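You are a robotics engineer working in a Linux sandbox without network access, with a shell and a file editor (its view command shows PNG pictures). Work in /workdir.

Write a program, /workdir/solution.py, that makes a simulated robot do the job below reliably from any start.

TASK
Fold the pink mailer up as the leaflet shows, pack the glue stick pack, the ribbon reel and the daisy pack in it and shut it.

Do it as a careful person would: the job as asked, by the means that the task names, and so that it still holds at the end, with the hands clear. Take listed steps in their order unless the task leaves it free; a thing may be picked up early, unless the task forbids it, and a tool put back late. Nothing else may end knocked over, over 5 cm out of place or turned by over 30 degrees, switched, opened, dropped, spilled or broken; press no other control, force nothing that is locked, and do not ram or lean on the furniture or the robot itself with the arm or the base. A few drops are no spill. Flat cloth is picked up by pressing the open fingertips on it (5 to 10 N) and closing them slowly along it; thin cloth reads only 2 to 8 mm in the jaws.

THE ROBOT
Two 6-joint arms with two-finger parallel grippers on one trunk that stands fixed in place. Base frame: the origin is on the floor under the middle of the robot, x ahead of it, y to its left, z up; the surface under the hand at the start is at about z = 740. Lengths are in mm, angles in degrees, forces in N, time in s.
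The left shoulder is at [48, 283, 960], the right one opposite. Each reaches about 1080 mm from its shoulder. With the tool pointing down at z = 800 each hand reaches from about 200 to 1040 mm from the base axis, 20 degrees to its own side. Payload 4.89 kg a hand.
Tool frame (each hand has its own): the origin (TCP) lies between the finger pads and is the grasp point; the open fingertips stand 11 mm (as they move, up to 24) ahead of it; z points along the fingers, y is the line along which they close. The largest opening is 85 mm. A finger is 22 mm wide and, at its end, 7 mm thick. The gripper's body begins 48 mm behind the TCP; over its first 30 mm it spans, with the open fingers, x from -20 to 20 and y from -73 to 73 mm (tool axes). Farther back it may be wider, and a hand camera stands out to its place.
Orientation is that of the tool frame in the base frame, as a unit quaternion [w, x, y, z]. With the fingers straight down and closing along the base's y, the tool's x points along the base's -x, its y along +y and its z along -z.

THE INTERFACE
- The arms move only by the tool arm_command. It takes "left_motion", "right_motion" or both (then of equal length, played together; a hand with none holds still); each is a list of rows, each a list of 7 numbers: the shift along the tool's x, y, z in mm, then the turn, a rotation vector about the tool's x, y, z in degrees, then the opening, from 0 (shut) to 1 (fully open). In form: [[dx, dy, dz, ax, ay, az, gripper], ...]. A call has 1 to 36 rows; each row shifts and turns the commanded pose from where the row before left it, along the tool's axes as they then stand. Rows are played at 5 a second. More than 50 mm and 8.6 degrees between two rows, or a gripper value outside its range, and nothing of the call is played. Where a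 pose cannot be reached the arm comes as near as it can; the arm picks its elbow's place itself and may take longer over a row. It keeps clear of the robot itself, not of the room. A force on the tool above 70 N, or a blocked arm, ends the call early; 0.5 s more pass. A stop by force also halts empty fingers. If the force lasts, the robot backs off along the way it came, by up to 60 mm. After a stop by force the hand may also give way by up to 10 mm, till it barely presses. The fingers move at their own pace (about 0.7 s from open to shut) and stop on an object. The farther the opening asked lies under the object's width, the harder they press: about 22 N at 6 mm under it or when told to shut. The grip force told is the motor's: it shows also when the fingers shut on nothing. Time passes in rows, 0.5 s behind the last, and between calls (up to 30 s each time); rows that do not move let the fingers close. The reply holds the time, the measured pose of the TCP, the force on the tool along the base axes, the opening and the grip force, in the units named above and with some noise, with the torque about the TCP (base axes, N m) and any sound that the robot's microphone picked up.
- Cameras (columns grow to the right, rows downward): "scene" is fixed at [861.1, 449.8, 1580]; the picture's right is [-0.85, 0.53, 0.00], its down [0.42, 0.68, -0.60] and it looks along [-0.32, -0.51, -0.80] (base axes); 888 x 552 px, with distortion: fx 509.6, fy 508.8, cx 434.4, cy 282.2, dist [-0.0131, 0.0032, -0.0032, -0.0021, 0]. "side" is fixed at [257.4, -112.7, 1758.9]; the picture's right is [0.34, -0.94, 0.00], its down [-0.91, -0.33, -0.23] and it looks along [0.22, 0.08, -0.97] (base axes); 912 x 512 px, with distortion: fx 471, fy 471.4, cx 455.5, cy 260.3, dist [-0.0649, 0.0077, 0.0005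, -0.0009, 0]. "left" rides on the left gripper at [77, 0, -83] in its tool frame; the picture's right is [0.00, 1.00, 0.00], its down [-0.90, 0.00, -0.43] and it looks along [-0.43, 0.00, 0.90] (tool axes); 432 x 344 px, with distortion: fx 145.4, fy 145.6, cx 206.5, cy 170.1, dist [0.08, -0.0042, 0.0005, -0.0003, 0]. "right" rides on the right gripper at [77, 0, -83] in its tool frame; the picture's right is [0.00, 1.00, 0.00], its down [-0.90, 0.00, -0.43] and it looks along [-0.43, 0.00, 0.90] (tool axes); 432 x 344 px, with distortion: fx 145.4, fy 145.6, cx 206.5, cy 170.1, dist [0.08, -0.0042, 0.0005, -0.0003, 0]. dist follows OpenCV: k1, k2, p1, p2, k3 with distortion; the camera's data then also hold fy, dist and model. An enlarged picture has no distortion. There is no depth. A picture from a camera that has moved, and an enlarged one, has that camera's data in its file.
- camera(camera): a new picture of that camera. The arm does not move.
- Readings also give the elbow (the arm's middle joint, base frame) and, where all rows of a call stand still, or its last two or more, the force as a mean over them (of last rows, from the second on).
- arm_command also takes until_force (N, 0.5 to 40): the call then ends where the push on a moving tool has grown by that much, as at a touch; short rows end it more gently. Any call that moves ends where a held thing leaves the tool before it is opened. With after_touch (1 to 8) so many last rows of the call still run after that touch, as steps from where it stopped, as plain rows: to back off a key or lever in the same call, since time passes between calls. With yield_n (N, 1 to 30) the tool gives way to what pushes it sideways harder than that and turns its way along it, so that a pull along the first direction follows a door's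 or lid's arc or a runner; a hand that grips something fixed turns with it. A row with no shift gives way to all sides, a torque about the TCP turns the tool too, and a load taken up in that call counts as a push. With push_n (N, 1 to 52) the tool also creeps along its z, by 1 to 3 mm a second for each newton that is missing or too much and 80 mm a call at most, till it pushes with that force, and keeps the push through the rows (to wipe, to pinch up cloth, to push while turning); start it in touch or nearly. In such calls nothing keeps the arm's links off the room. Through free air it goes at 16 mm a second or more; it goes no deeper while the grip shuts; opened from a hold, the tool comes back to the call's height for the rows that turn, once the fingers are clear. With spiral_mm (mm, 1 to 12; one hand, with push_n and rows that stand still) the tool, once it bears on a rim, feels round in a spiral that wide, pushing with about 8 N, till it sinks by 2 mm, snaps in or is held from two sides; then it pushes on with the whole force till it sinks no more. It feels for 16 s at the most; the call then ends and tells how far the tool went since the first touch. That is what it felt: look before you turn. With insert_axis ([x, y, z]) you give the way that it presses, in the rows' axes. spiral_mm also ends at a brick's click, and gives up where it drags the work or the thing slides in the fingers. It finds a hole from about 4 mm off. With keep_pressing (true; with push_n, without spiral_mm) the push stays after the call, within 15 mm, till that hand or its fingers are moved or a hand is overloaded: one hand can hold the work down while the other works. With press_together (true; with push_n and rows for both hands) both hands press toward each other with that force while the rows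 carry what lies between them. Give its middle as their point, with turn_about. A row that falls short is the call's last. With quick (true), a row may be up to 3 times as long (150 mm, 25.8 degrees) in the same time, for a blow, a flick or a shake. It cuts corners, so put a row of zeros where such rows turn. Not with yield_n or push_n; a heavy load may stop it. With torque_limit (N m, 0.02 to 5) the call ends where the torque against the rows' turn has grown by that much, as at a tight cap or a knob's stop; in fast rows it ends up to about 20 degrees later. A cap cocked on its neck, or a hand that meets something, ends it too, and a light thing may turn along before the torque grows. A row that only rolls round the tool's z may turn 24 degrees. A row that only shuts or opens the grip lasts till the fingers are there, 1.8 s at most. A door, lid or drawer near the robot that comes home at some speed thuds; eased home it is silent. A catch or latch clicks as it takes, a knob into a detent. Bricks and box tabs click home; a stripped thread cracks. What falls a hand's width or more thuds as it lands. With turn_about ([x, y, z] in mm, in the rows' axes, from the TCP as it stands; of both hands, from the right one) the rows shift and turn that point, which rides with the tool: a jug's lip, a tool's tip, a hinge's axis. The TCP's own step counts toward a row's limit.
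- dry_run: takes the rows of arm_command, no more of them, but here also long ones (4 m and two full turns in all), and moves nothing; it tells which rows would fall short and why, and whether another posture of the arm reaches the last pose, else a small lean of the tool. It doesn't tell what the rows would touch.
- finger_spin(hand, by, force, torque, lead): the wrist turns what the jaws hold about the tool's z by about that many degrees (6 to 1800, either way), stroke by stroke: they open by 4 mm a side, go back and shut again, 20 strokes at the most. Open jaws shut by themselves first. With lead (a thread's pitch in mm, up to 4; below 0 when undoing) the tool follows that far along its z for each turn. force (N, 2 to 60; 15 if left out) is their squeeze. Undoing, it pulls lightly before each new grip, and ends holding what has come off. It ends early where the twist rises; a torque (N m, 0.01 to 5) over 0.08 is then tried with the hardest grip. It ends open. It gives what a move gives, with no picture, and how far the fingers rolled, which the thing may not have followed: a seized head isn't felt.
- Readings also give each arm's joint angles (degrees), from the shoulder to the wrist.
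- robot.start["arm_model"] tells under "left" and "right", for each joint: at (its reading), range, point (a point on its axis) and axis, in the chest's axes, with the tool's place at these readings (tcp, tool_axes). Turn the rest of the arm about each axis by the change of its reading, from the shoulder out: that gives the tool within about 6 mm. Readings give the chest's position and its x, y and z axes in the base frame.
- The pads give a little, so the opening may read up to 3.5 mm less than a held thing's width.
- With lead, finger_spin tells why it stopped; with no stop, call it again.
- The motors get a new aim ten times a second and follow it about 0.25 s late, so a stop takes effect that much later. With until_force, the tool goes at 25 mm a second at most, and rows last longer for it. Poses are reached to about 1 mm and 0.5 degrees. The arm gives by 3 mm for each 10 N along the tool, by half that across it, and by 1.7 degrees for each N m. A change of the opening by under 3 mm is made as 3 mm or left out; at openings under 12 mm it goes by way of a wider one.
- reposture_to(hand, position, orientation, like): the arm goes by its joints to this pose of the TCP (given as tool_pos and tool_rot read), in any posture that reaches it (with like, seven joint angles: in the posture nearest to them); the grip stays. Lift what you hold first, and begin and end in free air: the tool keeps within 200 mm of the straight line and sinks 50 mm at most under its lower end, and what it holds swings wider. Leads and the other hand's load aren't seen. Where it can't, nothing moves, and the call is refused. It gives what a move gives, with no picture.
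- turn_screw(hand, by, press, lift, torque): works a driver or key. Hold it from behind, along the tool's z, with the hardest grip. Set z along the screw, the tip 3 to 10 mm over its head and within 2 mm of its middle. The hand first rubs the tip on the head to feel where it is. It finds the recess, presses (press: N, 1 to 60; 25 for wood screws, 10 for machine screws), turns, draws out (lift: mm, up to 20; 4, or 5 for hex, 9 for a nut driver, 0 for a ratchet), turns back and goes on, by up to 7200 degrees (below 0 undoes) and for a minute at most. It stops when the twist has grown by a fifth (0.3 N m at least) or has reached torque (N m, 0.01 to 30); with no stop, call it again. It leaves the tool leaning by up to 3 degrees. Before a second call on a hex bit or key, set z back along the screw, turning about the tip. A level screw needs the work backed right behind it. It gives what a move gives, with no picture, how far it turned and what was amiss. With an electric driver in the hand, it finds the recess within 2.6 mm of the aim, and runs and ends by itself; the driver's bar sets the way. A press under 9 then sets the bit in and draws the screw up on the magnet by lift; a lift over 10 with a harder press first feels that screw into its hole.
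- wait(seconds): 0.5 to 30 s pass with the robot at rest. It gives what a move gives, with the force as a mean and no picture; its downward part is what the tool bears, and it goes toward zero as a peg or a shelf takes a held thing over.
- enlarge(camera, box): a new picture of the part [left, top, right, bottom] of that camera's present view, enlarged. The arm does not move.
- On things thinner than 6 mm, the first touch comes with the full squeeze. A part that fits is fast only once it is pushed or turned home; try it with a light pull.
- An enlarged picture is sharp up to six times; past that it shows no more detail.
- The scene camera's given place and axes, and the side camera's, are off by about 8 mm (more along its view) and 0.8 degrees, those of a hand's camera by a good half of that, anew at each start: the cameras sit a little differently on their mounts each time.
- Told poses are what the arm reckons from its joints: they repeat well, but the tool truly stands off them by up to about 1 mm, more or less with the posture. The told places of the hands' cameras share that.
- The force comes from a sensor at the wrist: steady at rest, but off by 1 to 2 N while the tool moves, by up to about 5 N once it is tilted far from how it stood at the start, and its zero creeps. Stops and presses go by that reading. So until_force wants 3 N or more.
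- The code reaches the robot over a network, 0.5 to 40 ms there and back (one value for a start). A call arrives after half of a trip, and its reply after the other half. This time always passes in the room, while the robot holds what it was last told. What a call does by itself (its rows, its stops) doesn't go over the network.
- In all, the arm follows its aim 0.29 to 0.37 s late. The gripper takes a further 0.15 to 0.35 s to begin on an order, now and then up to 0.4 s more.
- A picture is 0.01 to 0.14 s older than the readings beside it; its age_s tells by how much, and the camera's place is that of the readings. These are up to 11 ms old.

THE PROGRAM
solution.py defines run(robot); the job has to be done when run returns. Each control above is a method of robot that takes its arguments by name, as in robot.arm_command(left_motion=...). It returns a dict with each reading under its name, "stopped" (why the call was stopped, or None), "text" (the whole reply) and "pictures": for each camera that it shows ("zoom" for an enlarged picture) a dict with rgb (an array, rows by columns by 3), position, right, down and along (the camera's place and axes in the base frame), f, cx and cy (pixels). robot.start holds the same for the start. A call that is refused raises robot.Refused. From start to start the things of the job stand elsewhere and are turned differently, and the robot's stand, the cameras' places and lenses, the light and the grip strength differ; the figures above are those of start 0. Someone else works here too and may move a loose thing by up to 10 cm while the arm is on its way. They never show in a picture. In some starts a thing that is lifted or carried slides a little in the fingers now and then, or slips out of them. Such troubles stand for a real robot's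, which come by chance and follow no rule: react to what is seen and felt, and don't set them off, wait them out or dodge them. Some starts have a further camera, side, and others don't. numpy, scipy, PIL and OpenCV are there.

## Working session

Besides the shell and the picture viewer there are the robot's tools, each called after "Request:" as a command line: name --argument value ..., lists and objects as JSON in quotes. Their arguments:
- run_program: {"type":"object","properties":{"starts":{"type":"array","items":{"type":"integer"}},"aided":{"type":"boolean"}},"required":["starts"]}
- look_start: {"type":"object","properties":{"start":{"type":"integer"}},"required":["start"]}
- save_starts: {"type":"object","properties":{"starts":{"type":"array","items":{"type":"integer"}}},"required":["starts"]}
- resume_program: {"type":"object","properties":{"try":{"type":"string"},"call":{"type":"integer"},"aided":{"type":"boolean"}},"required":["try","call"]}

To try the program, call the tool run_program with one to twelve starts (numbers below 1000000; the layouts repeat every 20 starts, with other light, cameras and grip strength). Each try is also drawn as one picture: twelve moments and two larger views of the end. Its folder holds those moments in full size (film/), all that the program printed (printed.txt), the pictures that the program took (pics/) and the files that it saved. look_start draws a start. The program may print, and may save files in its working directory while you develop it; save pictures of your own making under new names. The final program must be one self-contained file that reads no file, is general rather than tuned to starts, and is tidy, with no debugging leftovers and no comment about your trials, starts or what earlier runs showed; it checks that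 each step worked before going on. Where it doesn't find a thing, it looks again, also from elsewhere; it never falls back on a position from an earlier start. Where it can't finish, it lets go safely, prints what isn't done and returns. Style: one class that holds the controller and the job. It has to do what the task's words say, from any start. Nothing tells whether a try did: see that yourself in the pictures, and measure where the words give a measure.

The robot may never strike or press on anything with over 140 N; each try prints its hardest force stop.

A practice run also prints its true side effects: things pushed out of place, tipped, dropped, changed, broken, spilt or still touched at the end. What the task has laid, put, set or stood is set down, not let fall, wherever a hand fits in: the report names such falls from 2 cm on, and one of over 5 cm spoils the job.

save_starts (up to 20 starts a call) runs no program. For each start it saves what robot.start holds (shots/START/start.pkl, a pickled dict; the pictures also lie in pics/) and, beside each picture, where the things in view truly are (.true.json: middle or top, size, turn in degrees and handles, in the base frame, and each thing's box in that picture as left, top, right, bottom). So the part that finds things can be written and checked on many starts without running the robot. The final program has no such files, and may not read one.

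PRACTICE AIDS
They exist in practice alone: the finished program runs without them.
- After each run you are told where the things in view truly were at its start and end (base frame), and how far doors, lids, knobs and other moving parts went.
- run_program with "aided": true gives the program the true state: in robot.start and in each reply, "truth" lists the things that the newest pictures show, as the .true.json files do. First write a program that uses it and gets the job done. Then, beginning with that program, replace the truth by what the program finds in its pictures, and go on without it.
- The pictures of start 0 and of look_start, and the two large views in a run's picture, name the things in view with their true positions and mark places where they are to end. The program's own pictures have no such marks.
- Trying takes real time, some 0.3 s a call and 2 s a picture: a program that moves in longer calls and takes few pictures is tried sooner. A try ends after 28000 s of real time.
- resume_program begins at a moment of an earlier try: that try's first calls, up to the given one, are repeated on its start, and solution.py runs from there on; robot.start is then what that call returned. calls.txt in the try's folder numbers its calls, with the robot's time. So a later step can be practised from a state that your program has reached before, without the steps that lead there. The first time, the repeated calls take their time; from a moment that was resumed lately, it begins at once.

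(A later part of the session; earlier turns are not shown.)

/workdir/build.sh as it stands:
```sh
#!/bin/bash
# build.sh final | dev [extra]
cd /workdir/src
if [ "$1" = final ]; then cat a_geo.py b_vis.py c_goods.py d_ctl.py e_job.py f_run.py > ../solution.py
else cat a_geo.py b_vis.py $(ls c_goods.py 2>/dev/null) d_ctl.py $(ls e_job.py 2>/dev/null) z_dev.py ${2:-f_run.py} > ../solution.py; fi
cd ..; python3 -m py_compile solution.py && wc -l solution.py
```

```bash
cd /workdir; sed -n 1,345p src/e_job.py
```

```text
    def look_around(self, shift=0):
        """Views from two stations over the mailer, with the hands turned differently."""
        x = np.clip(place(self.pose, 60 * Y)[0], 540, 740) + shift
        height = 1060 if self.angles.get("back") else 1000
        self.travel({hand: (np.array([x, 130 * side, height]), frame(-Z, side * Y), 1.0)
                     for hand, side in SIDE.items()})
        views = self.look()
        self.travel({hand: (np.array([x - 50, 170 * side, 1080]), frame(-Z, -X), 1.0)
                     for hand, side in SIDE.items()})
        return views + self.look()

    def survey(self):
        """Finds the flat blank, and by it how the cameras sit; then the table's free top and the goods."""
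        views = [self.view(name, picture) for name, picture in self.robot.start["pictures"].items()]
        self.pose = search_mailer(views, self.pose, {}, 300, 180)
        for shift in (0, 50, -40):
            views = self.look_around(shift)
            pose = search_mailer(views, self.pose, {}, *((300, 180) if shift else (120, 30)))
            pose, _ = fit_mailer(views, pose, {}, cameras=list(self.errors))
            confirmed, share = agreement(views, pose, {})
            if confirmed > 400 and share > 0.9:
                self.pose, self.errors = pose, {view["name"]: view["error"] for view in views}
                self.near, self.far, self.free = table_top(views, pose)
                for name in GOODS:
                    self.find(name, views)
                return
        raise RuntimeError("the flat mailer was not found")

    def locate(self, *creases, views=None):
        """Finds the mailer anew, with the angles of some creases.  Gives how far it has moved."""
        views = views or self.look()
        for span in (0, 130):
            pose = search_mailer(views, self.pose, self.angles, span, 30) if span else self.pose
            searched = dict(self.angles)
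            for name in creases:
                searched[name] = search_angle(views, pose, searched, name)
            fits = [fit_mailer(views, pose, angles, creases) for angles in (self.angles, searched)[:1 + bool(creases)]]
            (pose, angles), (confirmed, share) = max(((fit, agreement(views, *fit)) for fit in fits),
                                                     key=lambda rated: rated[1][0] * rated[1][1] ** 3)
            if confirmed > 60 and share > 0.88:
                corners = [[-95, -56, 0], [95, -56, 0], [95, 56, 0], [-95, 56, 0]]
                moved = np.linalg.norm(place(pose, corners) - place(self.pose, corners), axis=1).max()
                self.pose, self.angles = pose, angles
                return moved
        raise RuntimeError("the mailer does not look as it should")

    def find(self, name, views=()):
        """Looks for one of the goods on the whole table, from further places if need be."""
        for shift in (0, 80, -40, None):
            for view in views[::-1]:
                quality, pose = spot(view, name, (self.near + 280, 0), (320, 620), 3)
                if quality > 0.68:
                    self.goods[name] = pose
                    return
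            if shift is not None:
                views = self.look_around(shift)
        raise RuntimeError(f"the {name} was not found")

    def sight(self, hand, name):
        """Looks at one of the goods from above.  Tells whether it lies where it was thought to."""
        before = self.goods[name]
        quality, pose = spot(self.view(hand), name, before[:2], 130, 1.5)
        if quality < 0.68:
            self.move({hand: self.shifted(hand, 150 * Z)})
            self.find(name, self.look())
            return False
        self.goods[name] = pose
        return np.linalg.norm(pose[:2] - before[:2]) < 4 and abs((pose[2] - before[2] + 45) % 90 - 45) < 5

    # ------------------------------------------------------------ the goods

    def grip_on(self, name, height=0):
        """The hand and the waypoint for one of the goods, with the fingers clear of the others."""
        x, y, yaw = self.goods[name]
        width = GOODS[name][1]
        hand = "left" if y > 0 else "right"
        tilt = np.clip((stretch(hand, (x, y)) - UPRIGHT_REACH) / 3, 0, 25)
        inward = unit([*(FIRST_JOINT * [1, SIDE[hand]] - (x, y)), 0])
        others = [rim_on_table(other, pose) for other, pose in self.goods.items() if other != name]

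        def merit(camera):
            fingers = (x, y) + np.outer([-1, 1], np.cross(Z, camera)[:2]) * (width / 2 + 15)
            room = min([np.linalg.norm(points[:, None] - fingers, axis=2).min() for points in others] + [25])
            return room + 4 * camera @ inward

        period = {"ribbon reel": 15, "daisy pack": 90}.get(name, 180)
        camera = max((rot(Z, yaw + turn) @ X for turn in range(0, 360, period)), key=merit)
        axes = lean(camera * np.sign(camera @ inward), tilt, camera)
        tip = np.array([x, y, TABLE + height + GRIP_HEIGHT + 11 * sin(tilt)])
        return hand, (tip - axes[:, 2] * finger_reach(width / STROKE), axes, (width + 22) / STROKE)

    def holds(self, hand, name):
        return abs(self.width(hand) - GOODS[name][1] + 1) < 5

    def pick(self, name):
        """Takes one of the goods off the table, following it if it has been moved.  Gives the hand."""
        hand, height = None, 130
        for _ in range(9):
            wanted, (position, axes, _) = self.grip_on(name, height)
            if wanted != hand:
                self.stand_by()
                hand = wanted
            self.travel({hand: (position, axes, 1.0)})
            steady = self.sight(hand, name)
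            if steady and height < 130:
                grip = self.grip_on(name)[1]
                self.move({hand: self.grip_on(name, 22)[1]}, 20)
                self.move({hand: grip}, 10, until_force=10)
                if np.linalg.norm(self.measured(hand)[0] - grip[0]) < 4:
                    self.move({hand: (*grip[:2], (GOODS[name][1] - 10) / STROKE)}, hold=4)
                    if self.holds(hand, name):
                        self.carried = hand, name, grip
                        self.move({hand: self.shifted(hand, 30 * Z)}, 15)
                        return hand
                self.move({hand: self.shifted(hand, opening=1.0)}, hold=2)
                self.move({hand: self.shifted(hand, 70 * Z)})
            height = 130 if self.measured(hand)[0][2] > TABLE + 200 else 65
        raise RuntimeError(f"the {name} could not be gripped")

    def set_down(self, position, axes):
        """Lowers what is carried until it rests, a little under a TCP position at the latest, and lets go."""
        hand, name, _ = self.carried
        if not self.holds(hand, name):
            raise RuntimeError(f"the {name} slipped from the fingers")
        closed = self.aim[hand][2]
        self.move({hand: (position + 18 * Z, axes, closed)}, 20)
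        self.move({hand: (position - 2 * Z, axes, closed)}, 5, until_force=4)
        if self.measured(hand)[0][2] > position[2] + 12:
            raise RuntimeError(f"something is in the way of the {name}")
        self.move({hand: self.shifted(hand, opening=(GOODS[name][1] + 5) / STROKE)}, hold=3)
        self.carried = None
        self.move({hand: self.shifted(hand, 90 * Z)}, 20)

    def handy(self, name, places, taken):
        """Which places leave one of the goods within easy reach and clear of some points."""
        gaps = cKDTree(taken).query(places)[0] - np.hypot(*GOODS[name][:2]) / 2
        reach = np.minimum(stretch("left", places), stretch("right", places))
        return (gaps > 12) & (abs(places[..., 1]) > 230) & (reach < UPRIGHT_REACH)

    def put_aside(self, name, taken):
        """Moves one of the goods to the nearest free place where it is handy."""
        hand = self.pick(name)
        here, (position, axes, _) = self.goods[name], self.carried[2]
        fit = np.all([self.handy(name, self.free + 18 * np.array(way), taken) for way in AROUND], 0)
        fit &= (self.free[:, 1] * SIDE[hand] > 0) & (abs(self.free[:, 1]) < 500)
        for other, pose in self.goods.items():
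            if other != name:
                fit &= np.linalg.norm(self.free - pose[:2], axis=1) > 60 + (GOODS[name][0] + GOODS[other][0]) / 2
        if not fit.any():
            raise RuntimeError(f"there is no room for the {name}")
        there = min(self.free[fit], key=lambda point: np.linalg.norm(point - here[:2]))
        position = position + [*(there - here[:2]), 0]
        self.move({hand: (position + 30 * Z, axes, self.aim[hand][2])}, 30)
        self.set_down(position, axes)
        self.goods[name] = np.r_[there, here[2]]

    def pack(self, name):
        """Lays one of the goods in the box: the long pack on the floor, the other two on that."""
        box = place(self.pose, mailer_rims(self.angles)[0])[:, :2]
        if not self.handy(name, self.goods[name][:2], box):
            self.put_aside(name, box)
        self.stand_by()
        self.locate("lid")
        hand = self.pick(name)
        if self.aim[hand][1][2, 2] > -cos(4):
            self.set_down(*self.carried[2][:2])
            return self.pack(name)
        side, closed = -SIDE[hand], self.aim[hand][2]
        axes = frame(-Z, side * X if GOODS[name][0] > STROKE else -Y)

        def over(x, y, bottom):
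            return (*self.at([x, y, bottom + GRIP_HEIGHT], axes, GOODS[name][1] / STROKE)[:2], closed)

        x, y, z = PACKED[name]
        self.travel({hand: over(side * 220, -8, 30)})
        if not self.holds(hand, name):
            raise RuntimeError(f"the {name} slipped from the fingers")
        self.move({hand: [over(side * 190, -8, 82), over(x, -8, 82), over(x, y, 50)]}, 30)
        self.set_down(*over(x, y, z)[:2])
        del self.goods[name]
        self.travel({hand: [over(x, -20, 130), over(side * 200, -60, 170)]})

    # ------------------------------------------------------------ making room

    def work_poses(self):
        """Where the mailer is to lie for its back wall (sideways) and for the rest (lid away)."""
        side = SIDE[self.holder]
        return (np.array([np.clip(600, self.near + 110, self.far - 270), 90 * side, 90 + 90 * side]),
                np.array([np.clip(600, self.near + 100, self.far - 190), 0, -90]))

    def route(self, target):
        """Poses that lead to a target; the turn comes last where it would sweep the far side's things."""
        outline = mailer_rims(self.angles)[0]
        poses = poses_between(self.pose, target)
        if max(place(pose, outline)[:, 0].max() for pose in poses) > self.far - 15:
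            shift = place(target, 60 * Y) - place(self.pose, 60 * Y)
            poses = poses_between(self.pose, self.pose + shift) + poses_between(self.pose + shift, target)
        return poses

    def make_room(self):
        """Shares out the hands' parts, and clears the goods from the ways of the blank and the hands."""
        self.holder = "right" if abs(wrap(self.pose[2])) < 90 else "left"
        self.helper = OTHER[self.holder]
        sideways, away = self.work_poses()
        outline = mailer_rims({})[0]
        low = outline[outline[:, 1] < 120]
        taken = np.vstack([place(pose, outline) for pose in [self.pose] + self.route(sideways)]
                          + [place(pose, low) for pose in poses_between(sideways, away)]
                          + [place(self.pose, [[x, -145, 0] for x in (-40, 0, 40)]),
                             place(away, [[x, y, 0] for x in range(-390, 391, 20) for y in (-35, 25)])])[:, :2]
        for name in sorted(GOODS, key=lambda name: -abs(self.goods[name][1])):
            if not self.handy(name, self.goods[name][:2], taken):
                self.put_aside(name, taken)

    def stand_by(self, *hands):
        """Takes these hands, or both, up and to their own sides."""
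        hands = [hand for hand in hands or SIDE if np.linalg.norm(self.aim[hand][0] - self.parked(hand)[0]) > 5]
        if hands:
            self.travel({hand: [self.shifted(hand, max(0, 900 - self.aim[hand][0][2]) * Z), self.parked(hand)]
                         for hand in hands})

    # ------------------------------------------------------------ the front wall

    def at_front(self, angle, rise=0, opening=0.0, reach=30.5):
        """The holder's waypoint on the front wall, when that stands at an angle."""
        side, swing = -SIDE[self.holder], rot(X, 90 - angle)
        return self.at([55 * side, -56.5, 1.5 + rise] + swing @ Z * reach,
                       swing @ lean(side * X, 15, -side * X), opening)

    def pinches(self, hand, least=1.5, most=5.5):
        return self.aim[hand][2] == 0 and least < self.width(hand) < most

    def expect_card(self, hand, what):
        if not self.pinches(hand):
            raise RuntimeError(f"the {what} is not between the fingers")

    def hold_blank(self):
        """Presses the helper's open fingers on the base, following the blank if it has been moved."""
        axes = lean(Y, 28, Y)
        for _ in range(4):
            self.make_room()
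            self.stand_by(self.holder)
            self.travel({self.helper: [self.at([0, 32, 150], axes, 1), self.at([0, 32, 50], axes, 1)]})
            if self.locate("front") < 12:
                self.move({self.helper: self.at([0, 32, 8], axes, 1)}, 20, hold=1)
                for force in (15, 40):
                    self.press(self.helper, force, (0, -0.3, -1), keep_pressing=True)
                if self.locate("front") < 12:
                    return
            self.move({self.helper: self.shifted(self.helper, 100 * Z)})
        raise RuntimeError("the blank does not lie still")

    def raise_front(self):
        """Levers the front wall up by its edge, pushes it upright from behind and pinches it."""
        self.hold_blank()
        hand, side = self.holder, -SIDE[self.holder]
        axes, edge, hinge, table = lean(Y, 1, -Y), -11 * X, -56.5, 0

        def at(y, z):
            return self.at([28 * side, y, z], axes, 0, edge)

        def arc(angle, radius, drop=0):
            return at(hinge - radius * cos(angle), table + radius * sin(angle) - drop)

        self.travel({hand: [at(-126, 110), at(-126, 70)]})
        if self.angles["front"] < 12:
            self.move({hand: at(-125, 2)}, 20, hold=1)
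            self.press(hand, 3, rows=4)
            self.move({hand: (self.measured(hand)[0] + 0.6 * Z, self.measured(hand)[1], 0)})
            for _ in range(4):
                self.press(hand, 17, Y, rows=6)
                if self.force(hand) @ rot(Z, self.pose[2]) @ Y < -12:
                    break
            _, y, table = self.tip(hand, edge)
            if abs(y + 119.4) > 7:
                raise RuntimeError("the front wall's edge was not felt")
            hinge = y + 62.9
            self.move({hand: [arc(angle, 58.4) for angle in (3, 7, 11, *range(15, 51, 5))]}, hold=1)
        self.move({hand: [at(-123, 44), at(-123, 9)]}, 15)
        self.move({hand: [arc(angle, 62.9, 15) for angle in range(22, 55, 8)] + [at(-78, 40), at(-60, 42)]},
                  10, hold=1)
        self.angles["front"] = 35
        grip = lean(side * X, 15, -side * X)
        if stretch(hand, place(self.pose, [130 * side, -85, 0])) > UPRIGHT_REACH + 20:
            grip = lean(side * X, -5, -side * X)
        self.travel({hand: [at(-105, 42), at(-110, 75), self.at([65 * side, -85, 75], grip, 0.8)]})
        self.move({hand: [self.at([55 * side, y, 31], grip, opening)
                          for y, opening in ((-85, 0.8), (-70, 0.6), (-56, 0.45))]}, 15)
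        self.move({hand: [self.at([55 * side, y, 32], grip, opening)
                          for y, opening in ((-53.5, 0.3), (-53.5, 0.2), (-55.5, 0.1), (-56.5, 0))]}, hold=4)
        self.expect_card(hand, "front wall")
        self.angles["front"] = 90
        self.move({self.helper: self.at([0, 65, 75], lean(Y, 28, Y), 1)})
        self.travel({self.helper: self.parked(self.helper)})

    def hold_front(self):
        """Pinches the front wall, unless it is held already, and sets it upright."""
        hand = self.holder
        if not self.pinches(hand):
            angle = np.clip(self.angles["front"], 40, 90)
            self.travel({hand: [self.at_front(angle, 50, 0.45, 95), self.at_front(angle, 0, 0.45, 80)]})
            self.move({hand: self.at_front(angle, 0, 0.45)}, 20)
            self.move({hand: self.at_front(angle)}, hold=4)
            self.expect_card(hand, "front wall")
            self.move({hand: [self.at_front(a) for a in np.linspace(angle, 90, 6)[1:]]}, hold=1)
            self.angles["front"] = 90

    def release_front(self, angle, opening=0.3):
        self.move({self.holder: self.at_front(angle, 0, opening)}, hold=2)
        self.move({self.holder: self.at_front(angle, 0, opening, 90)})
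        self.angles["front"] = 50

    def check_front_grip(self, *creases):
        """Takes a new grip on the front wall if the mailer has shifted in the fingers."""
        for _ in range(3):
            self.expect_card(self.holder, "front wall")
            self.locate(*creases)
            position, axes, _ = self.at_front(90)
            if steps_between(self.measured(self.holder), (position, axes), 4, 3) == 1:
                return
            self.move({self.holder: self.shifted(self.holder, opening=0.3)}, hold=2)
            self.move({self.holder: self.shifted(self.holder, back=60)}, hold=2)
            self.angles["front"] = 50
            self.locate("front", *creases)
            self.hold_front()
        raise RuntimeError("the front wall does not sit square in the fingers")

    def carry(self, target, *creases):
        """Slides the mailer over the table to a pose, by its front wall."""
        self.hold_front()
        position, axes, _ = self.aim[self.holder]
        path = [(place(pose, self.local(position)), rot(Z, pose[2] - self.pose[2]) @ axes, 0.0)
                for pose in self.route(target)]
        self.pose = target
        self.move({self.holder: path}, hold=2)
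        self.check_front_grip(*creases)

    # ------------------------------------------------------------ the back wall

    def under_lid(self, angle, radius, tilt):
        """The helper's waypoint with its fingertips' edge at polar coordinates about the back crease."""
        return self.at([0, 56.5 + radius * cos(angle), radius * sin(angle)], lean(Y, tilt, Y), 0, -11 * X)

    def on_back(self, angle, radius, tilt):
```

```bash
cd /workdir; sed -n 345,700p src/e_job.py; cat mkres.py vt.py
```

```text
    def on_back(self, angle, radius, tilt):
        """The helper's waypoint on the outside of the back wall, when that stands at an angle."""
        axes, normal = lean(Y, tilt, Y), along_lid(angle - 180)
        return self.at(against([0, 56.5, 1.5] + radius * along_lid(angle - 90) + 1.5 * normal, normal, axes), axes)

    def raise_back(self):
        """Lifts the blank to get a finger under the lid, then holds the base down and swings the lid up."""
        holder, helper = self.holder, self.helper
        self.carry(self.work_poses()[0], "back")
        self.travel({helper: [self.under_lid(22.7, 286, 60), self.under_lid(9.7, 267, 60)]})
        if self.angles["back"] < 30:
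            self.move({holder: [self.at_front(90 - 58 * t, 90 * t) for t in np.linspace(0, 1, 8)[1:]]}, hold=2)
            self.expect_card(holder, "front wall")
            self.move({helper: self.under_lid(12.7, 204.5, 60)})
            self.move({holder: [self.at_front(32 + 8 * t, 90 - 90 * t) for t in (0.25, 0.5, 0.75, 1)]}, 25)
            self.release_front(40)
            axes = lean(-Y, 20, -Y)
            self.travel({holder: [self.at([0, -50, 110], axes, 1), self.at([0, -15, 50], axes, 1)]})
            self.move({holder: self.at([0, -12, 8], axes, 1)}, 15)
            self.press(holder, 30, (0, 0.2, -1), keep_pressing=True)
            swing = [20, 32, 44, 56, 68, 80, 92, 92, 78, 64, 50, 36]
            self.move({helper: [self.under_lid(a, 202, np.interp(a, [56, 80], [60, 55])) for a in swing]}, 25, 6, 1)
            self.angles["back"] = 42
            self.move({holder: self.at([0, -35, 100], axes, 1)}, hold=1)
            self.locate("front", "back")
            if self.angles["back"] < 25:
                raise RuntimeError("the back wall did not come up")
            self.hold_front()
        else:
            self.move({helper: self.under_lid(25, 202, 60)})
        self.move({helper: [self.under_lid(*p) for p in ((50, 200, 60), (62, 195, 60), (74, 160, 58), (84, 110, 54))]
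                   + [self.on_back(95, 55, 48)]}, 20, hold=1)
        self.crease_back()

    def crease_back(self):
        """Folds the back wall far over and holds it there, so that it springs back no farther than upright."""
        holder, helper = self.holder, self.helper
        self.move({holder: [self.at_front(angle) for angle in (78, 66, 54, 42, 32)],
                   helper: [self.on_back(angle, 52, tilt)
                            for angle, tilt in ((99, 48), (104, 47), (112, 45), (124, 40), (138, 35))]}, 15, hold=1)
        for angle in (150, 158, 165):
            self.move({helper: self.on_back(angle, 50, 24)}, hold=3)
        self.wait(20)
        self.move({helper: [self.on_back(*p) for p in ((135, 52, 35), (120, 52, 42), (100, 52, 48), (70, 55, 55))]
                   + [self.under_lid(39, 95, 55)]}, 20)
        self.move({holder: [self.at_front(angle) for angle in (43, 55, 65, 75, 83, 90)],
                   helper: self.shifted(helper, back=60)})
        self.stand_by(helper)
        self.angles.update({"back": 89, "left back ear": -30, "right back ear": -30})
        self.check_front_grip("back")
        if self.angles["back"] < 82:
            raise RuntimeError("the back wall does not stay upright")

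    # ------------------------------------------------------------ the ears and the side walls

    def on_ear(self, hand, end, angle, back=0, aside=0):
        """The waypoint that holds the back (end 1) or front (end -1) ear of the hand's side at an angle."""
        side = -SIDE[hand]
        along = np.array([side * cos(angle), -end * sin(angle), 0])
        normal = np.array([side * sin(angle), end * cos(angle), 0])
        if end > 0:
            bearing = np.interp(angle, [0, 60, 90, 160], [-35, -5, 12, 65])
            toward = np.array([side * cos(bearing), -sin(bearing), 0])
            axes = lean(toward, np.interp(angle, [70, 160], [40, 25]), toward)
            height = np.interp(angle, [0, 60, 100], [12, 16, 12])
        else:
            axes, height = lean([side, np.interp(angle, [70, 160], [0, 0.5]), 0], 15, side * X), 27
        tip = against([95 * side, 56.5 * end, height] + 36 * along + 1.5 * normal, normal, axes, 9 - end)
        return self.at(tip + end * aside * Y - back * axes[:, 2], axes)

    def fold_ears(self, hand):
        """Sweeps both ears of a side far in, so that they spring back to about square."""
        for end, name, first, aside in ((1, "back", -45, 30), (-1, "front", 0, 22)):
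            self.travel({hand: [self.on_ear(hand, end, first, back, 22) for back in (130, 70)]})
            self.move({hand: [self.on_ear(hand, end, first, 0, aside)]
                       + [self.on_ear(hand, end, angle) for angle in range(first, 166, 15)]}, 20, hold=10)
            self.move({hand: [self.on_ear(hand, end, angle) for angle in range(150, 70, -15)]
                       + [self.on_ear(hand, end, 75, 90)]}, 25)
            self.angles[f"{hand} {name} ear"] = 88

    def at_wall(self, hand, height=14, opening=0.0, tilt=0):
        """The waypoint astride the hand's side wall, with the box tipped about that wall's foot."""
        side = -SIDE[hand]
        swing, foot = rot(Y, side * tilt), side * 100 * X
        return self.at(foot + swing @ ([side * 95, -5, height] - foot), swing @ frame(-Z, -Y), opening)

    def beside_wall(self, hand, x, z, tilt, opening=0.0, finger=-1):
        """The waypoint with the inner (1) or outer (-1) fingertip at a place on the hand's side of the mailer."""
        side = -SIDE[hand]
        return self.at([side * x, -5, z], lean(side * X, tilt, -Y), opening,
                       finger * side * (STROKE * opening / 2 + 3) * Y)

    def fold_side(self, hand, lifting):
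        """Gets a finger under a side flap while the other hand lifts the mailer along a path,
        raises the flap and rolls it over the ears."""
        at, other = partial(self.beside_wall, hand), OTHER[hand]

        def around(angle, radius, opening=0.0):
            return at(98 + radius * cos(angle), radius * sin(angle), 60, opening, 1)

        if self.angles.get(f"{hand} outer", 0) < 25:
            self.clicks = 0
            self.fold_ears(hand)
            self.travel({hand: [at(250, 110, 60, 0, 1), at(255, 22, 60, 0, 1)]})
            self.move({other: lifting[1:]}, hold=1)
            if not self.pinches(other, most=11):
                raise RuntimeError("the mailer slipped from the fingers")
            self.move({hand: at(212, 22, 60, 0, 1)})
            self.move({other: lifting[-2::-1]})
            self.move({hand: [around(20, 112), around(32, 108), around(45, 104), around(55, 102, 0.5),
                              at(135, 92, 60, 0.5, 1)]}, 12, 6, 1)
        else:
            self.travel({hand: [at(230, 110, 60, 0.5), at(175, 35, 60, 0.5)]})
        self.move({hand: [at(115, 48, 60, 0.5), at(103, 48, 60, 0.5)]}, 12, 6, 1)
        self.angles.update({f"{hand} outer": 50, f"{hand} top": 57, f"{hand} inner": 35})
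        self.move({hand: [at(103, z, tilt, 0.5) for z, tilt in ((50, 40), (50, 20), (48, 0))]}, 12, 6, 1)
        self.seat_wall(hand)

    def seat_wall(self, hand):
        """Pinches a rolled wall, so that its two tabs find their slots, and presses it down till both click."""
        for _ in range(3):
            self.move({hand: [self.beside_wall(hand, 103, z, 0, opening)
                              for z, opening in ((40, 0.38), (30, 0.33), (20, 0.33), (14, 0.3))]}, 12, 6, 1)
            for height, hold in ((14, 4), (20, 2), (2, 3), (13, 1)):
                self.move({hand: self.at_wall(hand, height)}, hold=hold)
            if not self.pinches(hand, 6, 10.5):
                raise RuntimeError(f"the {hand} wall is not between the fingers")
            if self.clicks < 2:
                self.move({hand: self.at_wall(hand, 14, 0.3)}, hold=3)
                self.move({hand: self.at_wall(hand, 80, 0.3)})
                self.press_tops([hand])
            if self.clicks >= 2:
                self.angles.update({f"{hand} {part}": 90 for part in ("outer", "top", "inner")})
                return
            self.move({hand: [self.beside_wall(hand, 112, z, 0, 0.7) for z in (100, 50)]}, 15)
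        raise RuntimeError(f"the {hand} wall's tabs did not click home")

    def press_tops(self, hands):
        self.move({hand: self.at_wall(hand, 85) for hand in hands}, hold=3)
        self.move({hand: [self.at_wall(hand, height) for height in (70, 66, 63, 60, 57)] for hand in hands}, 10, hold=3)
        self.move({hand: self.at_wall(hand, 110) for hand in hands}, hold=1)

    def hold_wall(self, hand, height=14):
        """Pinches a finished side wall, unless it is held already."""
        if not self.pinches(hand, 6, 10.5):
            self.travel({hand: [self.at_wall(hand, 150, 0.4), self.at_wall(hand, 95, 0.4)]})
            self.move({hand: self.at_wall(hand, height, 0.4)}, 25)
            self.move({hand: self.at_wall(hand, height)}, hold=4)
            if not self.pinches(hand, 6, 10.5):
                raise RuntimeError(f"the {hand} wall is not between the fingers")

    def first_side(self):
        self.carry(self.work_poses()[1], "back")
        self.fold_side(self.helper, [self.at_front(90 - 55 * t, 70 * t * t) for t in np.linspace(0, 1, 7)])

    def second_side(self):
        if self.pinches(self.holder):
            self.release_front(90)
            self.move({self.holder: self.at_front(90, 0, 0, 150)}, hold=1)
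            self.angles["front"] = 90
        self.hold_wall(self.helper)
        self.fold_side(self.holder, [self.at_wall(self.helper, tilt=tilt) for tilt in range(0, 13, 2)])

    def flatten_tops(self):
        """Lets both side walls go and presses their tops level."""
        held = [hand for hand in SIDE if self.pinches(hand, 6, 10.5)]
        if held:
            self.move({hand: self.at_wall(hand, 14, 0.3) for hand in held}, hold=3)
            self.move({hand: self.at_wall(hand, 80, 0.3) for hand in held})
        self.travel({hand: self.at_wall(hand, 90) for hand in SIDE})
        self.locate()
        self.press_tops(SIDE)

    # ------------------------------------------------------------ the lid

    def at_flap(self, lid, flap, opening=0.0, reach=20):
        """The helper's waypoint on the tuck flap at these angles of lid and flap."""
        side, along = -SIDE[self.helper], along_lid(lid + flap)
        return self.at(LID_HINGE + 35 * side * X + LID_LENGTH * along_lid(lid) + reach * along,
                       frame(-along, side * X), opening)

    def crease_flap(self):
        """Folds the tuck flap over and leaves the lid leaning back, out of the goods' way."""
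        holder, helper = self.holder, self.helper
        self.locate("lid", "flap")
        lid, flap = self.angles["lid"], self.angles["flap"]
        self.hold_wall(holder, 25)
        above = self.at_flap(lid, flap, 0.6, 85)
        self.travel({helper: [self.at([-SIDE[helper] * 190, -20, 290], frame(-Z, -SIDE[helper] * X), 0.6), above]})
        self.move({helper: self.at_flap(lid, flap, 0.6)}, 25)
        self.move({helper: self.at_flap(lid, flap)}, hold=4)
        self.expect_card(helper, "tuck flap")
        folding = [(-10, 10), (-20, 20), (-30, 30), (-40, 45), (-50, 65), (-55, 85), (-55, 100), (-55, 112)]
        self.move({helper: [self.at_flap(*angles) for angles in folding if angles[1] > flap]}, 20, hold=2)
        self.expect_card(helper, "tuck flap")
        self.move({helper: [self.at_flap(*angles) for angles in ((-45, 95), (-35, 75), (-24, 55))]}, 20, hold=1)
        self.angles.update(lid=-24, flap=56)
        self.move({helper: self.at_flap(-24, 55, 0.4)}, hold=3)
        self.move({helper: self.at_flap(-24, 55, 0.4, 90), holder: self.at_wall(holder, 25, 0.3)}, hold=2)
        self.move({holder: self.at_wall(holder, 95, 0.3)})
        self.stand_by()
        self.locate("lid", "flap")
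        if self.angles["flap"] < 35 or self.angles["lid"] > -12:
            raise RuntimeError("the tuck flap did not keep its fold")

    def at_wing(self, hand, lid, wing, opening=0.0, back=0):
        """The waypoint on the hand's lid wing at these angles of lid and wing."""
        side, along = -SIDE[hand], along_lid(lid)
        across = side * X * cos(wing) + along_lid(lid + 90) * sin(wing)
        body = along * cos(24) + across * sin(24)
        return self.at(LID_HINGE + 87 * side * X + 67 * along + 37 * across + back * body,
                       frame(-body, across), opening)

    def astride(self, lid, flap, on_lid, on_flap, back=0):
        """The holder's waypoint with one fingertip on the lid and one on the flap, some mm from their crease."""
        crease = LID_HINGE + LID_LENGTH * along_lid(lid)
        a = crease - on_lid * along_lid(lid) + 1.5 * along_lid(lid - 90)
        b = crease + on_flap * along_lid(lid + flap) + 1.5 * along_lid(lid + flap - 90)
        down = np.cross(X, unit(b - a))
        down *= -np.sign(down[2])
        return self.at((a + b) / 2 - back * down, frame(down, -SIDE[self.holder] * X),
                       min(1, np.linalg.norm(b - a) / STROKE))

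    def leave_wing(self, hand):
        outward = -Y - SIDE[hand] * X
        self.move({hand: self.at_wing(hand, 44, 90, 0.17)}, hold=3)
        self.move({hand: self.at_wing(hand, 44, 90, 0.17, 55)}, 20)
        self.travel({hand: self.at([-SIDE[hand] * 170, -90, 170], lean(outward, 35, outward), 0.17)})

    def tuck_wings(self):
        """Folds both wings in and leans the lid forward till their lower parts are between the walls."""
        def both(*states):
            return {hand: [self.at_wing(hand, *state) for state in states] for hand in SIDE}

        lid = self.angles["lid"]
        wing = np.mean([self.angles.get(f"{hand} wing", 0) for hand in SIDE])
        self.travel(both((lid, wing, 0.6, 80)))
        self.move(both((lid, wing, 0.6)), 25)
        self.move(both((lid, wing)), hold=4)
        for hand in SIDE:
            self.expect_card(hand, f"{hand} wing")
        self.move(both(*np.linspace((lid, wing), (-5, 96), 9)[1:]), hold=1)
        self.angles.update({"left wing": 48, "right wing": 48})
        self.move(both((2, 96), (10, 96), (18, 96), (26, 96), (35, 94), (44, 91)), hold=1)
        for hand in SIDE:
            self.expect_card(hand, f"{hand} wing")

    def tuck_flap(self):
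        """Takes lid and flap between the fingers and bends the flap in behind the front wall."""
        hand, side = self.holder, -SIDE[self.holder]
        lid, flap = max(44, self.angles["lid"] - 4), self.angles["flap"] - 6
        if self.pinches(hand):
            self.leave_wing(hand)
        self.travel({hand: [self.at([side * 150, 0, 230], frame(-Z, side * X), 0.9),
                            self.astride(lid, flap, 55, 30, 60), self.astride(lid, flap, 55, 30, 15)]})
        self.move({hand: self.astride(lid + 0.5, flap + 2, 55, 30)}, 6, hold=1)
        if self.pinches(self.helper):
            self.leave_wing(self.helper)
        self.stand_by(self.helper)
        bending = [(52, 58, 55, 32), (52, 82, 60, 32), (52, 110, 62, 32), (52, 125, 62, 32), (54, 137, 60, 32)]
        lowering = [(61, 137, 60, 32), (69, 132, 60, 30)]
        easing = [(72, 100, 60, 28), (73, 80, 58, 26), (78, 45, 55, 20), (81, 35, 52, 20)]
        for stage in (bending, lowering, easing):
            self.move({hand: [self.astride(*state) for state in stage]}, 8, 4, 3)
        self.move({hand: self.shifted(hand, back=50)}, hold=2)
        self.angles.update({"lid": 75, "flap": 90, "left wing": 90, "right wing": 90})

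    def shut(self):
        """Tucks wings and flap in, unless they are in already, and presses the lid home."""
        hand = self.holder
        axes = frame(-Z, -SIDE[hand] * X)
        self.stand_by()
        self.locate("lid", "flap")
        if self.angles["lid"] < 36:
            self.tuck_wings()
        if self.angles["lid"] < 62 or self.angles["flap"] < 70:
            self.tuck_flap()
        self.travel({hand: self.at([0, -35, 140], axes)})
        self.locate("lid", "flap")
        if self.angles["lid"] < 62 or self.angles["flap"] < 70:
            raise RuntimeError("the tuck flap did not go in")
        self.move({hand: self.at([0, -35, 58], axes)}, 8, until_force=12)
        reached = self.tip(hand)[2]
        self.wait(5)
        self.move({hand: self.at([0, -35, 140], axes)}, 15)
        self.stand_by()
        self.wait(5)
        self.angles["lid"] = 90
        self.locate("lid")
        if reached > 70 or self.angles["lid"] < 82:
            raise RuntimeError("the lid does not stay shut")

    # ------------------------------------------------------------ the job

    def put_back(self):
        """Returns what is carried to where it was taken from."""
        if self.carried and self.holds(*self.carried[:2]):
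            hand, _, (position, axes, _) = self.carried
            over = position + 90 * Z, axes, self.aim[hand][2]
            self.travel({hand: [self.shifted(hand, (over[0] - self.aim[hand][0]) * Z), over]})
            self.set_down(position, axes)
        self.carried = None

    def let_go(self):
        self.move({hand: self.shifted(hand, opening=max(0.3, self.aim[hand][2])) for hand in SIDE}, hold=3)
        self.move({hand: self.shifted(hand, back=70 * (self.aim[hand][0][2] < 990)) for hand in SIDE}, 20)

    def withdraw(self):
        """Frees both hands and takes them away, as far as that can be done."""
        for step in (self.put_back, self.let_go, self.stand_by):
            try:
                step()
            except (RuntimeError, self.robot.Refused) as trouble:
                print(f"Trouble while withdrawing: {trouble}")

    def attempt(self, step, *creases):
        """Does a step.  After a failure it withdraws, sees how these creases stand, and begins it anew."""
        for tries in range(3):
            try:
                if tries:
                    self.locate(*creases, views=self.look_around())
                    self.stand_by()
                return step()
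            except (RuntimeError, self.robot.Refused) as trouble:
                print(f"Trouble: {trouble}")
                self.withdraw()
        raise RuntimeError("three attempts failed")

    def run(self):
        steps = [
            ("finding the things", self.survey),
            ("the front wall", lambda: self.attempt(self.raise_front, "front")),
            ("the back wall", lambda: self.attempt(self.raise_back, "back", "front")),
            ("the first side wall", lambda: self.attempt(self.first_side, f"{self.helper} outer", "back", "front")),
            ("the second side wall", lambda: self.attempt(self.second_side, f"{self.holder} outer")),
            ("the walls' tops", lambda: self.attempt(self.flatten_tops)),
            ("the tuck flap", lambda: self.attempt(self.crease_flap, "lid", "flap")),
            *[(f"packing the {name}", lambda name=name: self.attempt(lambda: self.pack(name), "lid")) for name in GOODS],
            ("shutting the lid", lambda: self.attempt(self.shut, "lid", "flap", "left wing", "right wing"))]
        for index, (_, step) in enumerate(steps):
            try:
                step()
            except (RuntimeError, self.robot.Refused) as trouble:
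                print(f"Stopped: {trouble}. Not done: {', '.join(what for what, _ in steps[index:])}.")
                return
        print("The mailer is folded, packed and shut.")
"""mkres.py run call 'code': a dev build that resumes with the state known at that call"""
import sys,pickle,glob,subprocess,re,numpy as np
d=glob.glob(f'/workdir/runs/{sys.argv[1]}')[0]; n=int(sys.argv[2]); S=pickle.load(open(d+'/shots.pkl','rb'))
s=[x for x in S if x['n']>n]; s=s[0] if s else S[-1]; E={x['name']:x['error'].tolist() for x in S}
L=open(d+'/log.txt').read(); m=re.search(r'SURVEY \[(.*?)\] (\S+) (\S+)',L); yaw=float(m.group(1).split()[2])
holder='right' if abs((yaw+180)%360-180)<90 else 'left'
G={k:[*v['centre'][:2],v['yaw']] for k,v in s['truth'].items() if k in('glue stick pack','ribbon reel','daisy pack')}
code=f'''

def run(robot):
    j = MailerJob(robot)
    j.errors = {{k: np.array(v) for k, v in {E}.items()}}
    j.pose = np.array({s['pose'].tolist()}); j.angles = { {k:float(v) for k,v in s['angles'].items()} }
    j.near, j.far = {m.group(2)}, {m.group(3)}; j.holder = "{holder}"; j.helper = OTHER[j.holder]
    j.goods = {{k: np.array(v, float) for k, v in {G}.items()}}
    j.free = grid(np.arange(j.near+75,j.far-60,15),np.arange(-515,600,15),0).reshape(-1,3)[:,:2]
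    for h in SIDE:
        if j.width(h) < 11: j.aim[h] = (*j.aim[h][:2], 0.0)
'''+''.join('    '+l+'\n' for l in sys.argv[3].split('\n'))
open('/workdir/src/x_res.py','w').write(code); subprocess.run(['/workdir/build.sh','dev','x_res.py'])
import sys,glob,json,pickle,time,os
for f in('a_geo','b_vis','c_goods'):
    if os.path.exists(f'/workdir/src/{f}.py'): exec(open(f'/workdir/src/{f}.py').read())
np.set_printoptions(suppress=True,precision=1,linewidth=200)
def truth(d):
    T={}
    for f in glob.glob(d+'/pics/*.true.json'):
        t=json.load(open(f)); t=t if isinstance(t,list) else t.get('things',t)
        for x in t: T[x['name']]=x
    return T
def loadview(p,name):
    c=json.load(open(p+'.json')); c['rgb']=cv2.imread(p+'.png')[...,::-1].copy()
    mount=np.eye(3)
    if name in SIDE:
        C=np.column_stack([c['right'],c['down'],c['along']]); a=np.arctan2(.43,.9)
        mount=C@np.array([[0,1,0],[-np.cos(a),0,-np.sin(a)],[-np.sin(a),0,np.cos(a)]])
    return make_view(name,c,mount,np.zeros(6))
SH=sorted(glob.glob('/workdir/shots/*'),key=lambda s:int(s.split('/')[-1]))
def draw(v,pose,angles,k=2):
    im=cv2.resize(v['rgb'][...,::-1].astype('u1'),None,fx=k,fy=k,interpolation=cv2.INTER_CUBIC); rims=mailer_rims(angles)
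    for p in contour(v,pose,rims)[1]: cv2.circle(im,tuple(int(q) for q in (p+.5)*k),1,(255,0,0),-1)
    for p in card_edges(v,pose,rims,4)[1]: cv2.circle(im,tuple(int(q) for q in (p+.5)*k),1,(0,160,0),-1)
    return im
def runviews(d):
    """views taken in a dev run, with what was known then"""
    S=pickle.load(open(d+'/shots.pkl','rb')); F=sorted(glob.glob(d+'/pics/*.png')); F=[f for f in F if 'zoom' not in f]
    first=[f for f in F if '/000_' in f]; rest=[f for f in F if '/000_' not in f]; out=[]
    for s in S:
        f=[x for x in first if x.endswith(s['name']+'.png')][0] if s['n']==0 else rest.pop(0)
        assert f.endswith(s['name']+'.png'),(f,s['name'])
        c=json.load(open(f[:-4]+'.json')); c['rgb']=cv2.imread(f)[...,::-1].copy()
        v=make_view(s['name'],c,s['mount'],s['error']); v['shot']=s; v['file']=f; out.append(v)
    return out
def R_(p): return sorted(glob.glob(f'/workdir/runs/{p}'))
NAMES={'pink mailer front wall':'front','pink mailer back wall':'back','pink mailer lid':'lid','pink mailer tuck flap':'flap'}
for h in SIDE:
    for a,b in(('front ear','front ear'),('back ear','back ear'),('outer wall','outer'),('wall top','top'),('inner wall','inner'),('lid wing','wing')): NAMES[f'pink mailer {h} {a}']=f'{h} {b}'
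def true_state(T):
    m=T['pink mailer']; return np.array([*m['centre'][:2],m['yaw']]),{NAMES[n]:t['now'] for n,t in T.items() if n in NAMES}
def groups(d):
    G=[]
    for v in runviews(d):
        s=v['shot']
        if G and G[-1][-1]['shot']['where']==s['where'] and s['name'] not in [x['name'] for x in G[-1]] and s['n']-G[-1][-1]['shot']['n']<=1: G[-1].append(v)
        else: G.append([v])
    return G
def show(V,pose,angles,size=330):
    out=[]; rims=mailer_rims(angles)
    for v in V:
        im=v['rgb'][...,::-1].astype('u1').copy(); P,ah=project(v,place(pose,rims[0])); H,W=im.shape[:2]
        P=P[ah&(P>0).all(1)&(P<[W,H]).all(1)]
        if len(P)<5: out.append(np.zeros((size,size,3),'u1')); continue
        c=(P.min(0)+P.max(0))/2; k=size/((P.max(0)-P.min(0)).max()+24); M=np.array([[k,0,size/2-k*c[0]],[0,k,size/2-k*c[1]]])
        im=cv2.warpAffine(im,M,(size,size),flags=cv2.INTER_CUBIC)
        index,pixels,normals,scale=contour(v,pose,rims)
        if len(index):
            off=normals*(2.5+3*scale)[:,None]; i,o=sample(v['card'],np.stack([pixels-off,pixels+off]))
            for p,a,b in zip(pixels,i,o):
                col=(0,170,0) if a>.5 and b<-.5 else (0,0,255) if a<-.5 else (255,0,0) if b>.5 else (0,0,0)
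                cv2.circle(im,tuple(int(x) for x in M@[*p,1]),2 if col[0] or col[2] else 1,col,-1)
        cv2.putText(im,f"{v['shot']['n']} {v['name']}",(3,14),0,.5,(0,255,255),1); out.append(im)
    return np.hstack(out+[np.zeros((size,size,3),'u1')]*(4-len(out)))
```

```bash
cd /workdir; for s in 221 231 232; do echo "=== $s"; grep -n -B3 -A8 -E "left the tool|slipped" runs/049_start$s/log.txt | grep -vE "fold_side|seat_wall|press_tops|hold_wall|fold_ears" | cut -c1-190 | head -70; done
```

```text
=== 221
15-[20] put_aside:765 |r 479,-175,37 w52.0 box 0,0,1,0d
16-     ~ ribbon reel [483.0, -366.0, 749.0] 0
17-[21] set_down:738 |r 479,-175,25 w50.4 box 0,0,1,0d
18:     * {'stopped in row 1 (right hand)': 'the held thing left the tool'}
19-[22] set_down:739 |r 479,-175,22 w42.4 box 0,0,1,0d
20-     * {'stopped in row 3 (right hand)': "the force on the tool changed by as much as was asked; the commanded pose now lies on the row's line, as far along as the tool got"}
21-[23] set_down:739 |r 479,-175,18 w42.4 box 0,0,1,0d
22-PRINT Trouble: something is in the way of the ribbon reel
23-[24] let_go:1260 |l -240,-10,239 w26.0 |r 479,-175,18 w42.4 box 0,0,1,0d
24-[25] let_go:1261 |l -240,-10,239 w26.0 |r 478,-174,88 w42.4 box 0,0,1,0d
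25-[26] stand_by:831 |r 474,-211,237 box 0,0,1,0d
26-[27] look_around:617 |l 28,52,250 w85.2 |r 278,-18,249 w84.8 box 0,0,1,0d
--
127:     * {'stopped in row 3 (left hand)': 'the held thing left the tool'}
132-     * {'heard': 'click, click'}
134-[152] release_front:921 |r 52,-56,32 e3 w26.0 box 2,-1,1,0d BW=87
135-[153] release_front:922 |r 52,-56,92 e3 w26.0 box 2,-1,1,0d
--
186-     ~ glue stick pack [508.0, 498.0, 777.0] 0
187-[215] pick:725 |l -500,-86,37 w45.6 box 1,2,1,0d
188-     ~ glue stick pack [513.0, 473.0, 748.0] 0
189:     * {'stopped in row 7 (left hand)': 'the held thing left the tool'}
190-[216] pack:787 |l -449,-71,37 w36.0 box 1,2,1,0d
191-[217] pack:787 |l -221,-8,36 w36.0 box 1,2,1,0d
192:PRINT Trouble: the glue stick pack slipped from the fingers
193-[218] let_go:1260 |l -221,-8,36 w36.0 |r 371,-141,239 w26.0 box 1,2,1,0d
194-[219] let_go:1261 |l -221,-8,106 w36.0 |r 371,-141,239 w26.0 box 1,2,1,0d
195-[220] stand_by:831 |l -370,-143,239 box 1,2,1,0d
196-[221] look_around:617 |l -130,60,308 w85.2 |r 129,60,309 w85.2 box 1,2,1,0d
197-[226] look_around:620 |l -171,9,330 w85.2 |r 169,10,329 w85.2 box 1,2,1,0d
198-  LOC attempt:1276 moved 0.8 pose [593.3   0.  -90.1] agree 2118 0.99 {'lid': -22}  box 1,2,1,0d 2s
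199-[231] stand_by:831 |l -371,-144,239 |r 371,-143,238 box 1,2,1,0d
200-  LOC pack:775 moved 1.0 pose [592.6  -0.2 -90.2] agree 1031 0.98 {'lid': -22}  box 1,2,1,0d 1s
--
208-     ~ glue stick pack [514.0, 472.0, 778.0] 0
209-[243] pick:725 |l -475,-79,36 w45.6 box 1,2,1,0d
210-     ~ glue stick pack [565.0, 291.0, 748.0] 0
211:     * {'stopped in row 27 (left hand)': 'the held thing left the tool'}
212-[244] pack:787 |l -261,-20,35 w36.0 box 1,2,1,0d
213-[245] pack:787 |l -220,-7,35 w36.0 box 1,2,1,0d
214:PRINT Trouble: the glue stick pack slipped from the fingers
215-[246] let_go:1260 |l -220,-7,35 w36.0 |r 371,-142,239 w26.0 box 1,2,1,0d
216-[247] let_go:1261 |l -220,-8,105 w36.0 |r 371,-142,239 w26.0 box 1,2,1,0d
217-[248] stand_by:831 |l -371,-146,237 box 1,2,1,0d
218-[249] look_around:617 |l -131,61,308 w85.2 |r 129,61,309 w85.2 box 1,2,1,0d
219-[254] look_around:620 |l -170,9,330 w85.2 |r 170,10,329 w85.2 box 1,2,1,0d
220-  LOC attempt:1276 moved 0.9 pose [593.2   0.  -90.1] agree 2097 0.99 {'lid': -22}  box 1,2,1,0d 2s
221-[259] stand_by:831 |l -370,-144,238 |r 371,-142,237 box 1,2,1,0d
222-  LOC pack:775 moved 0.7 pose [592.7  -0.2 -90.2] agree 1040 0.98 {'lid': -22}  box 1,2,1,0d 1s
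--
258-     ~ ribbon reel [582.0, -220.0, 779.0] 0
259-[299] pack:787 |r 220,-8,36 w51.2 box 1,2,1,0d
260-     ~ ribbon reel [582.0, -204.0, 749.0] 0
261:     * {'stopped in row 5 (right hand)': 'the held thing left the tool'}
262-[300] pack:790 |r 162,-7,89 w42.4 box 1,2,1,0d
263-[301] pack:790 |r -35,0,55 w42.4 box 1,2,1,0d
264:PRINT Trouble: the ribbon reel slipped from the fingers
265-[302] let_go:1260 |l -370,-145,239 w26.0 |r -35,0,55 w42.4 box 1,2,1,0d
266-[303] let_go:1261 |l -370,-145,239 w26.0 |r -35,-0,126 w42.4 box 1,2,1,0d
267-[304] stand_by:831 |r 371,-141,238 box 1,2,1,0d
268-[305] look_around:617 |l -131,59,309 w85.2 |r 129,60,308 w85.2 box 1,2,1,0d
269-[310] look_around:620 |l -171,9,330 w85.2 |r 170,11,329 w85.2 box 1,2,1,0d
270-  LOC attempt:1276 moved 0.9 pose [593.2   0.1 -90.1] agree 2128 0.99 {'lid': -22}  box 1,2,1,0d 2s
271-[315] stand_by:831 |l -371,-144,238 |r 370,-143,238 box 1,2,1,0d
272-  LOC pack:775 moved 0.9 pose [592.7  -0.2 -90.2] agree 1030 0.98 {'lid': -22}  box 1,2,1,0d 1s
=== 231
184-[208] pick:720 |l -286,122,13 w68.0 box -2,1,1,-0d
185-[209] pick:722 |l -286,122,8 w45.2 box -2,1,1,-0d
186-[210] pick:725 |l -286,122,37 w39.9 box -2,1,1,-0d
187:     * {'stopped in row 1 (left hand)': 'the held thing left the tool'}
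188-[211] pack:787 |l -285,122,36 w36.1 box -2,1,1,-0d
189-[212] pack:787 |l -220,-8,36 w36.1 box -2,1,1,-0d
190:PRINT Trouble: the glue stick pack slipped from the fingers
191-[213] let_go:1260 |l -220,-8,36 w36.1 |r 369,-144,238 w25.8 box -2,1,1,-0d
192-[214] let_go:1261 |l -220,-8,106 w36.1 |r 369,-144,238 w25.8 box -2,1,1,-0d
193-[215] stand_by:831 |l -373,-157,238 box -2,1,1,-0d
194-[216] look_around:617 |l -137,58,309 w85.1 |r 124,63,309 w85.1 box -2,1,1,-0d
195-[221] look_around:620 |l -175,7,329 w85.1 |r 165,12,328 w85.1 box -2,1,1,-0d
196-  LOC attempt:1276 moved 1.3 pose [602.1  -3.8 -91. ] agree 2158 0.98 {'lid': -23}  box -1,-0,1,-0d 2s
197-[226] stand_by:831 |l -372,-159,238 |r 369,-146,237 box -1,-0,1,-0d
198-  LOC pack:775 moved 1.3 pose [601.2  -4.7 -90.9] agree 820 0.98 {'lid': -24}  box -2,1,1,-0d 1s
--
230-     ~ ribbon reel [586.0, -224.0, 779.0] 0
231-[259] pack:787 |r 220,-8,37 w51.3 box -2,1,1,0d
232-     ~ ribbon reel [588.0, -143.0, 749.0] 0
233:     * {'stopped in row 8 (right hand)': 'the held thing left the tool'}
234-[260] pack:790 |r 77,-8,88 w42.6 box -2,1,1,0d
235-[261] pack:790 |r -35,0,55 w42.6 box -2,1,1,0d
236:PRINT Trouble: the ribbon reel slipped from the fingers
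237-[262] let_go:1260 |l -373,-155,237 w25.8 |r -35,0,55 w42.6 box -2,1,1,0d
238-[263] let_go:1261 |l -373,-155,237 w25.8 |r -35,-0,125 w42.6 box -2,1,1,0d
239-[264] stand_by:831 |r 369,-143,237 box -2,1,1,0d
240-[265] look_around:617 |l -135,58,310 w85.1 |r 125,63,309 w85.1 box -2,1,1,0d
241-[270] look_around:620 |l -175,6,328 w85.1 |r 165,13,330 w85.1 box -2,1,1,0d
242-  LOC attempt:1276 moved 1.2 pose [600.8  -3.7 -91. ] agree 2147 0.98 {'lid': -24}  box -1,0,1,0d 2s
243-[275] stand_by:831 |l -372,-157,239 |r 371,-144,237 box -1,0,1,0d
244-  LOC pack:775 moved 1.4 pose [600.   -4.7 -90.9] agree 820 0.98 {'lid': -24}  box -2,1,1,-0d 1s
--
333-     ~ ribbon reel [632.0, -267.0, 779.0] 0
334-[363] pack:787 |r 220,-8,37 w51.7 box -2,2,1,-0d
335-     ~ ribbon reel [633.0, -242.0, 749.0] 0
336:     * {'stopped in row 5 (right hand)': 'the held thing left the tool'}
337-[364] pack:790 |r 133,-8,87 w42.6 box -2,2,1,-0d
338-[365] pack:790 |r -35,-0,56 w42.6 box -2,2,1,-0d
339:PRINT Trouble: the ribbon reel slipped from the fingers
340-[366] let_go:1260 |l -400,-245,237 w25.8 |r -35,-0,55 w42.6 box -2,2,1,-0d
341-[367] let_go:1261 |l -400,-245,237 w25.8 |r -35,0,126 w42.6 box -2,2,1,-0d
342-[368] stand_by:831 |r 338,-182,238 box -2,2,1,-0d
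343-PRINT Stopped: three attempts failed. Not done: packing the ribbon reel, packing the daisy pack, shutting the lid.
344-END t 634.2 real 1337
=== 232
133:     * {'stopped in row 5 (right hand)': 'the held thing left the tool'}
135:     * {'stopped in row 1 (right hand)': 'the held thing left the tool'}
140-     * {'heard': 'click, click'}
143-[157] flatten_tops:1123 |l -95,-5,14 w25.2 |r 95,-5,14 w25.2 box 0,-2,1,-1d
--
195-     ~ ribbon reel [691.0, -334.0, 779.0] 0
196-[219] pick:725 |r 336,107,38 w52.0 box 0,1,1,-0d
197-     ~ ribbon reel [618.0, -256.0, 749.0] 0
198:     * {'stopped in row 6 (right hand)': 'the held thing left the tool'}
199-[220] pack:787 |r 220,-9,35 w42.5 box 0,1,1,-0d
200-[221] pack:787 |r 220,-9,35 w42.5 box 0,1,1,-0d
201:PRINT Trouble: the ribbon reel slipped from the fingers
202-[222] let_go:1260 |l -364,-149,239 w25.9 |r 220,-9,35 w42.5 box 0,1,1,-0d
203-[223] let_go:1261 |l -363,-149,239 w25.9 |r 220,-8,106 w42.5 box 0,1,1,-0d
204-[224] stand_by:831 |r 379,-137,237 box 0,1,1,-0d
205-[225] look_around:617 |l -127,58,309 w85.1 |r 134,63,309 w85.1 box 0,1,1,-0d
206-[230] look_around:620 |l -166,7,329 w85.1 |r 175,13,329 w85.1 box 0,1,1,-0d
207-  LOC attempt:1276 moved 0.3 pose [592.7   4.6 -90.9] agree 2043 0.99 {'lid': -20}  box 1,1,1,-0d 2s
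208-[235] stand_by:831 |l -364,-149,238 |r 378,-136,239 box 1,1,1,-0d
209-  LOC pack:775 moved 0.3 pose [592.5   4.5 -91. ] agree 1064 0.98 {'lid': -20}  box 0,1,1,-0d 1s
```

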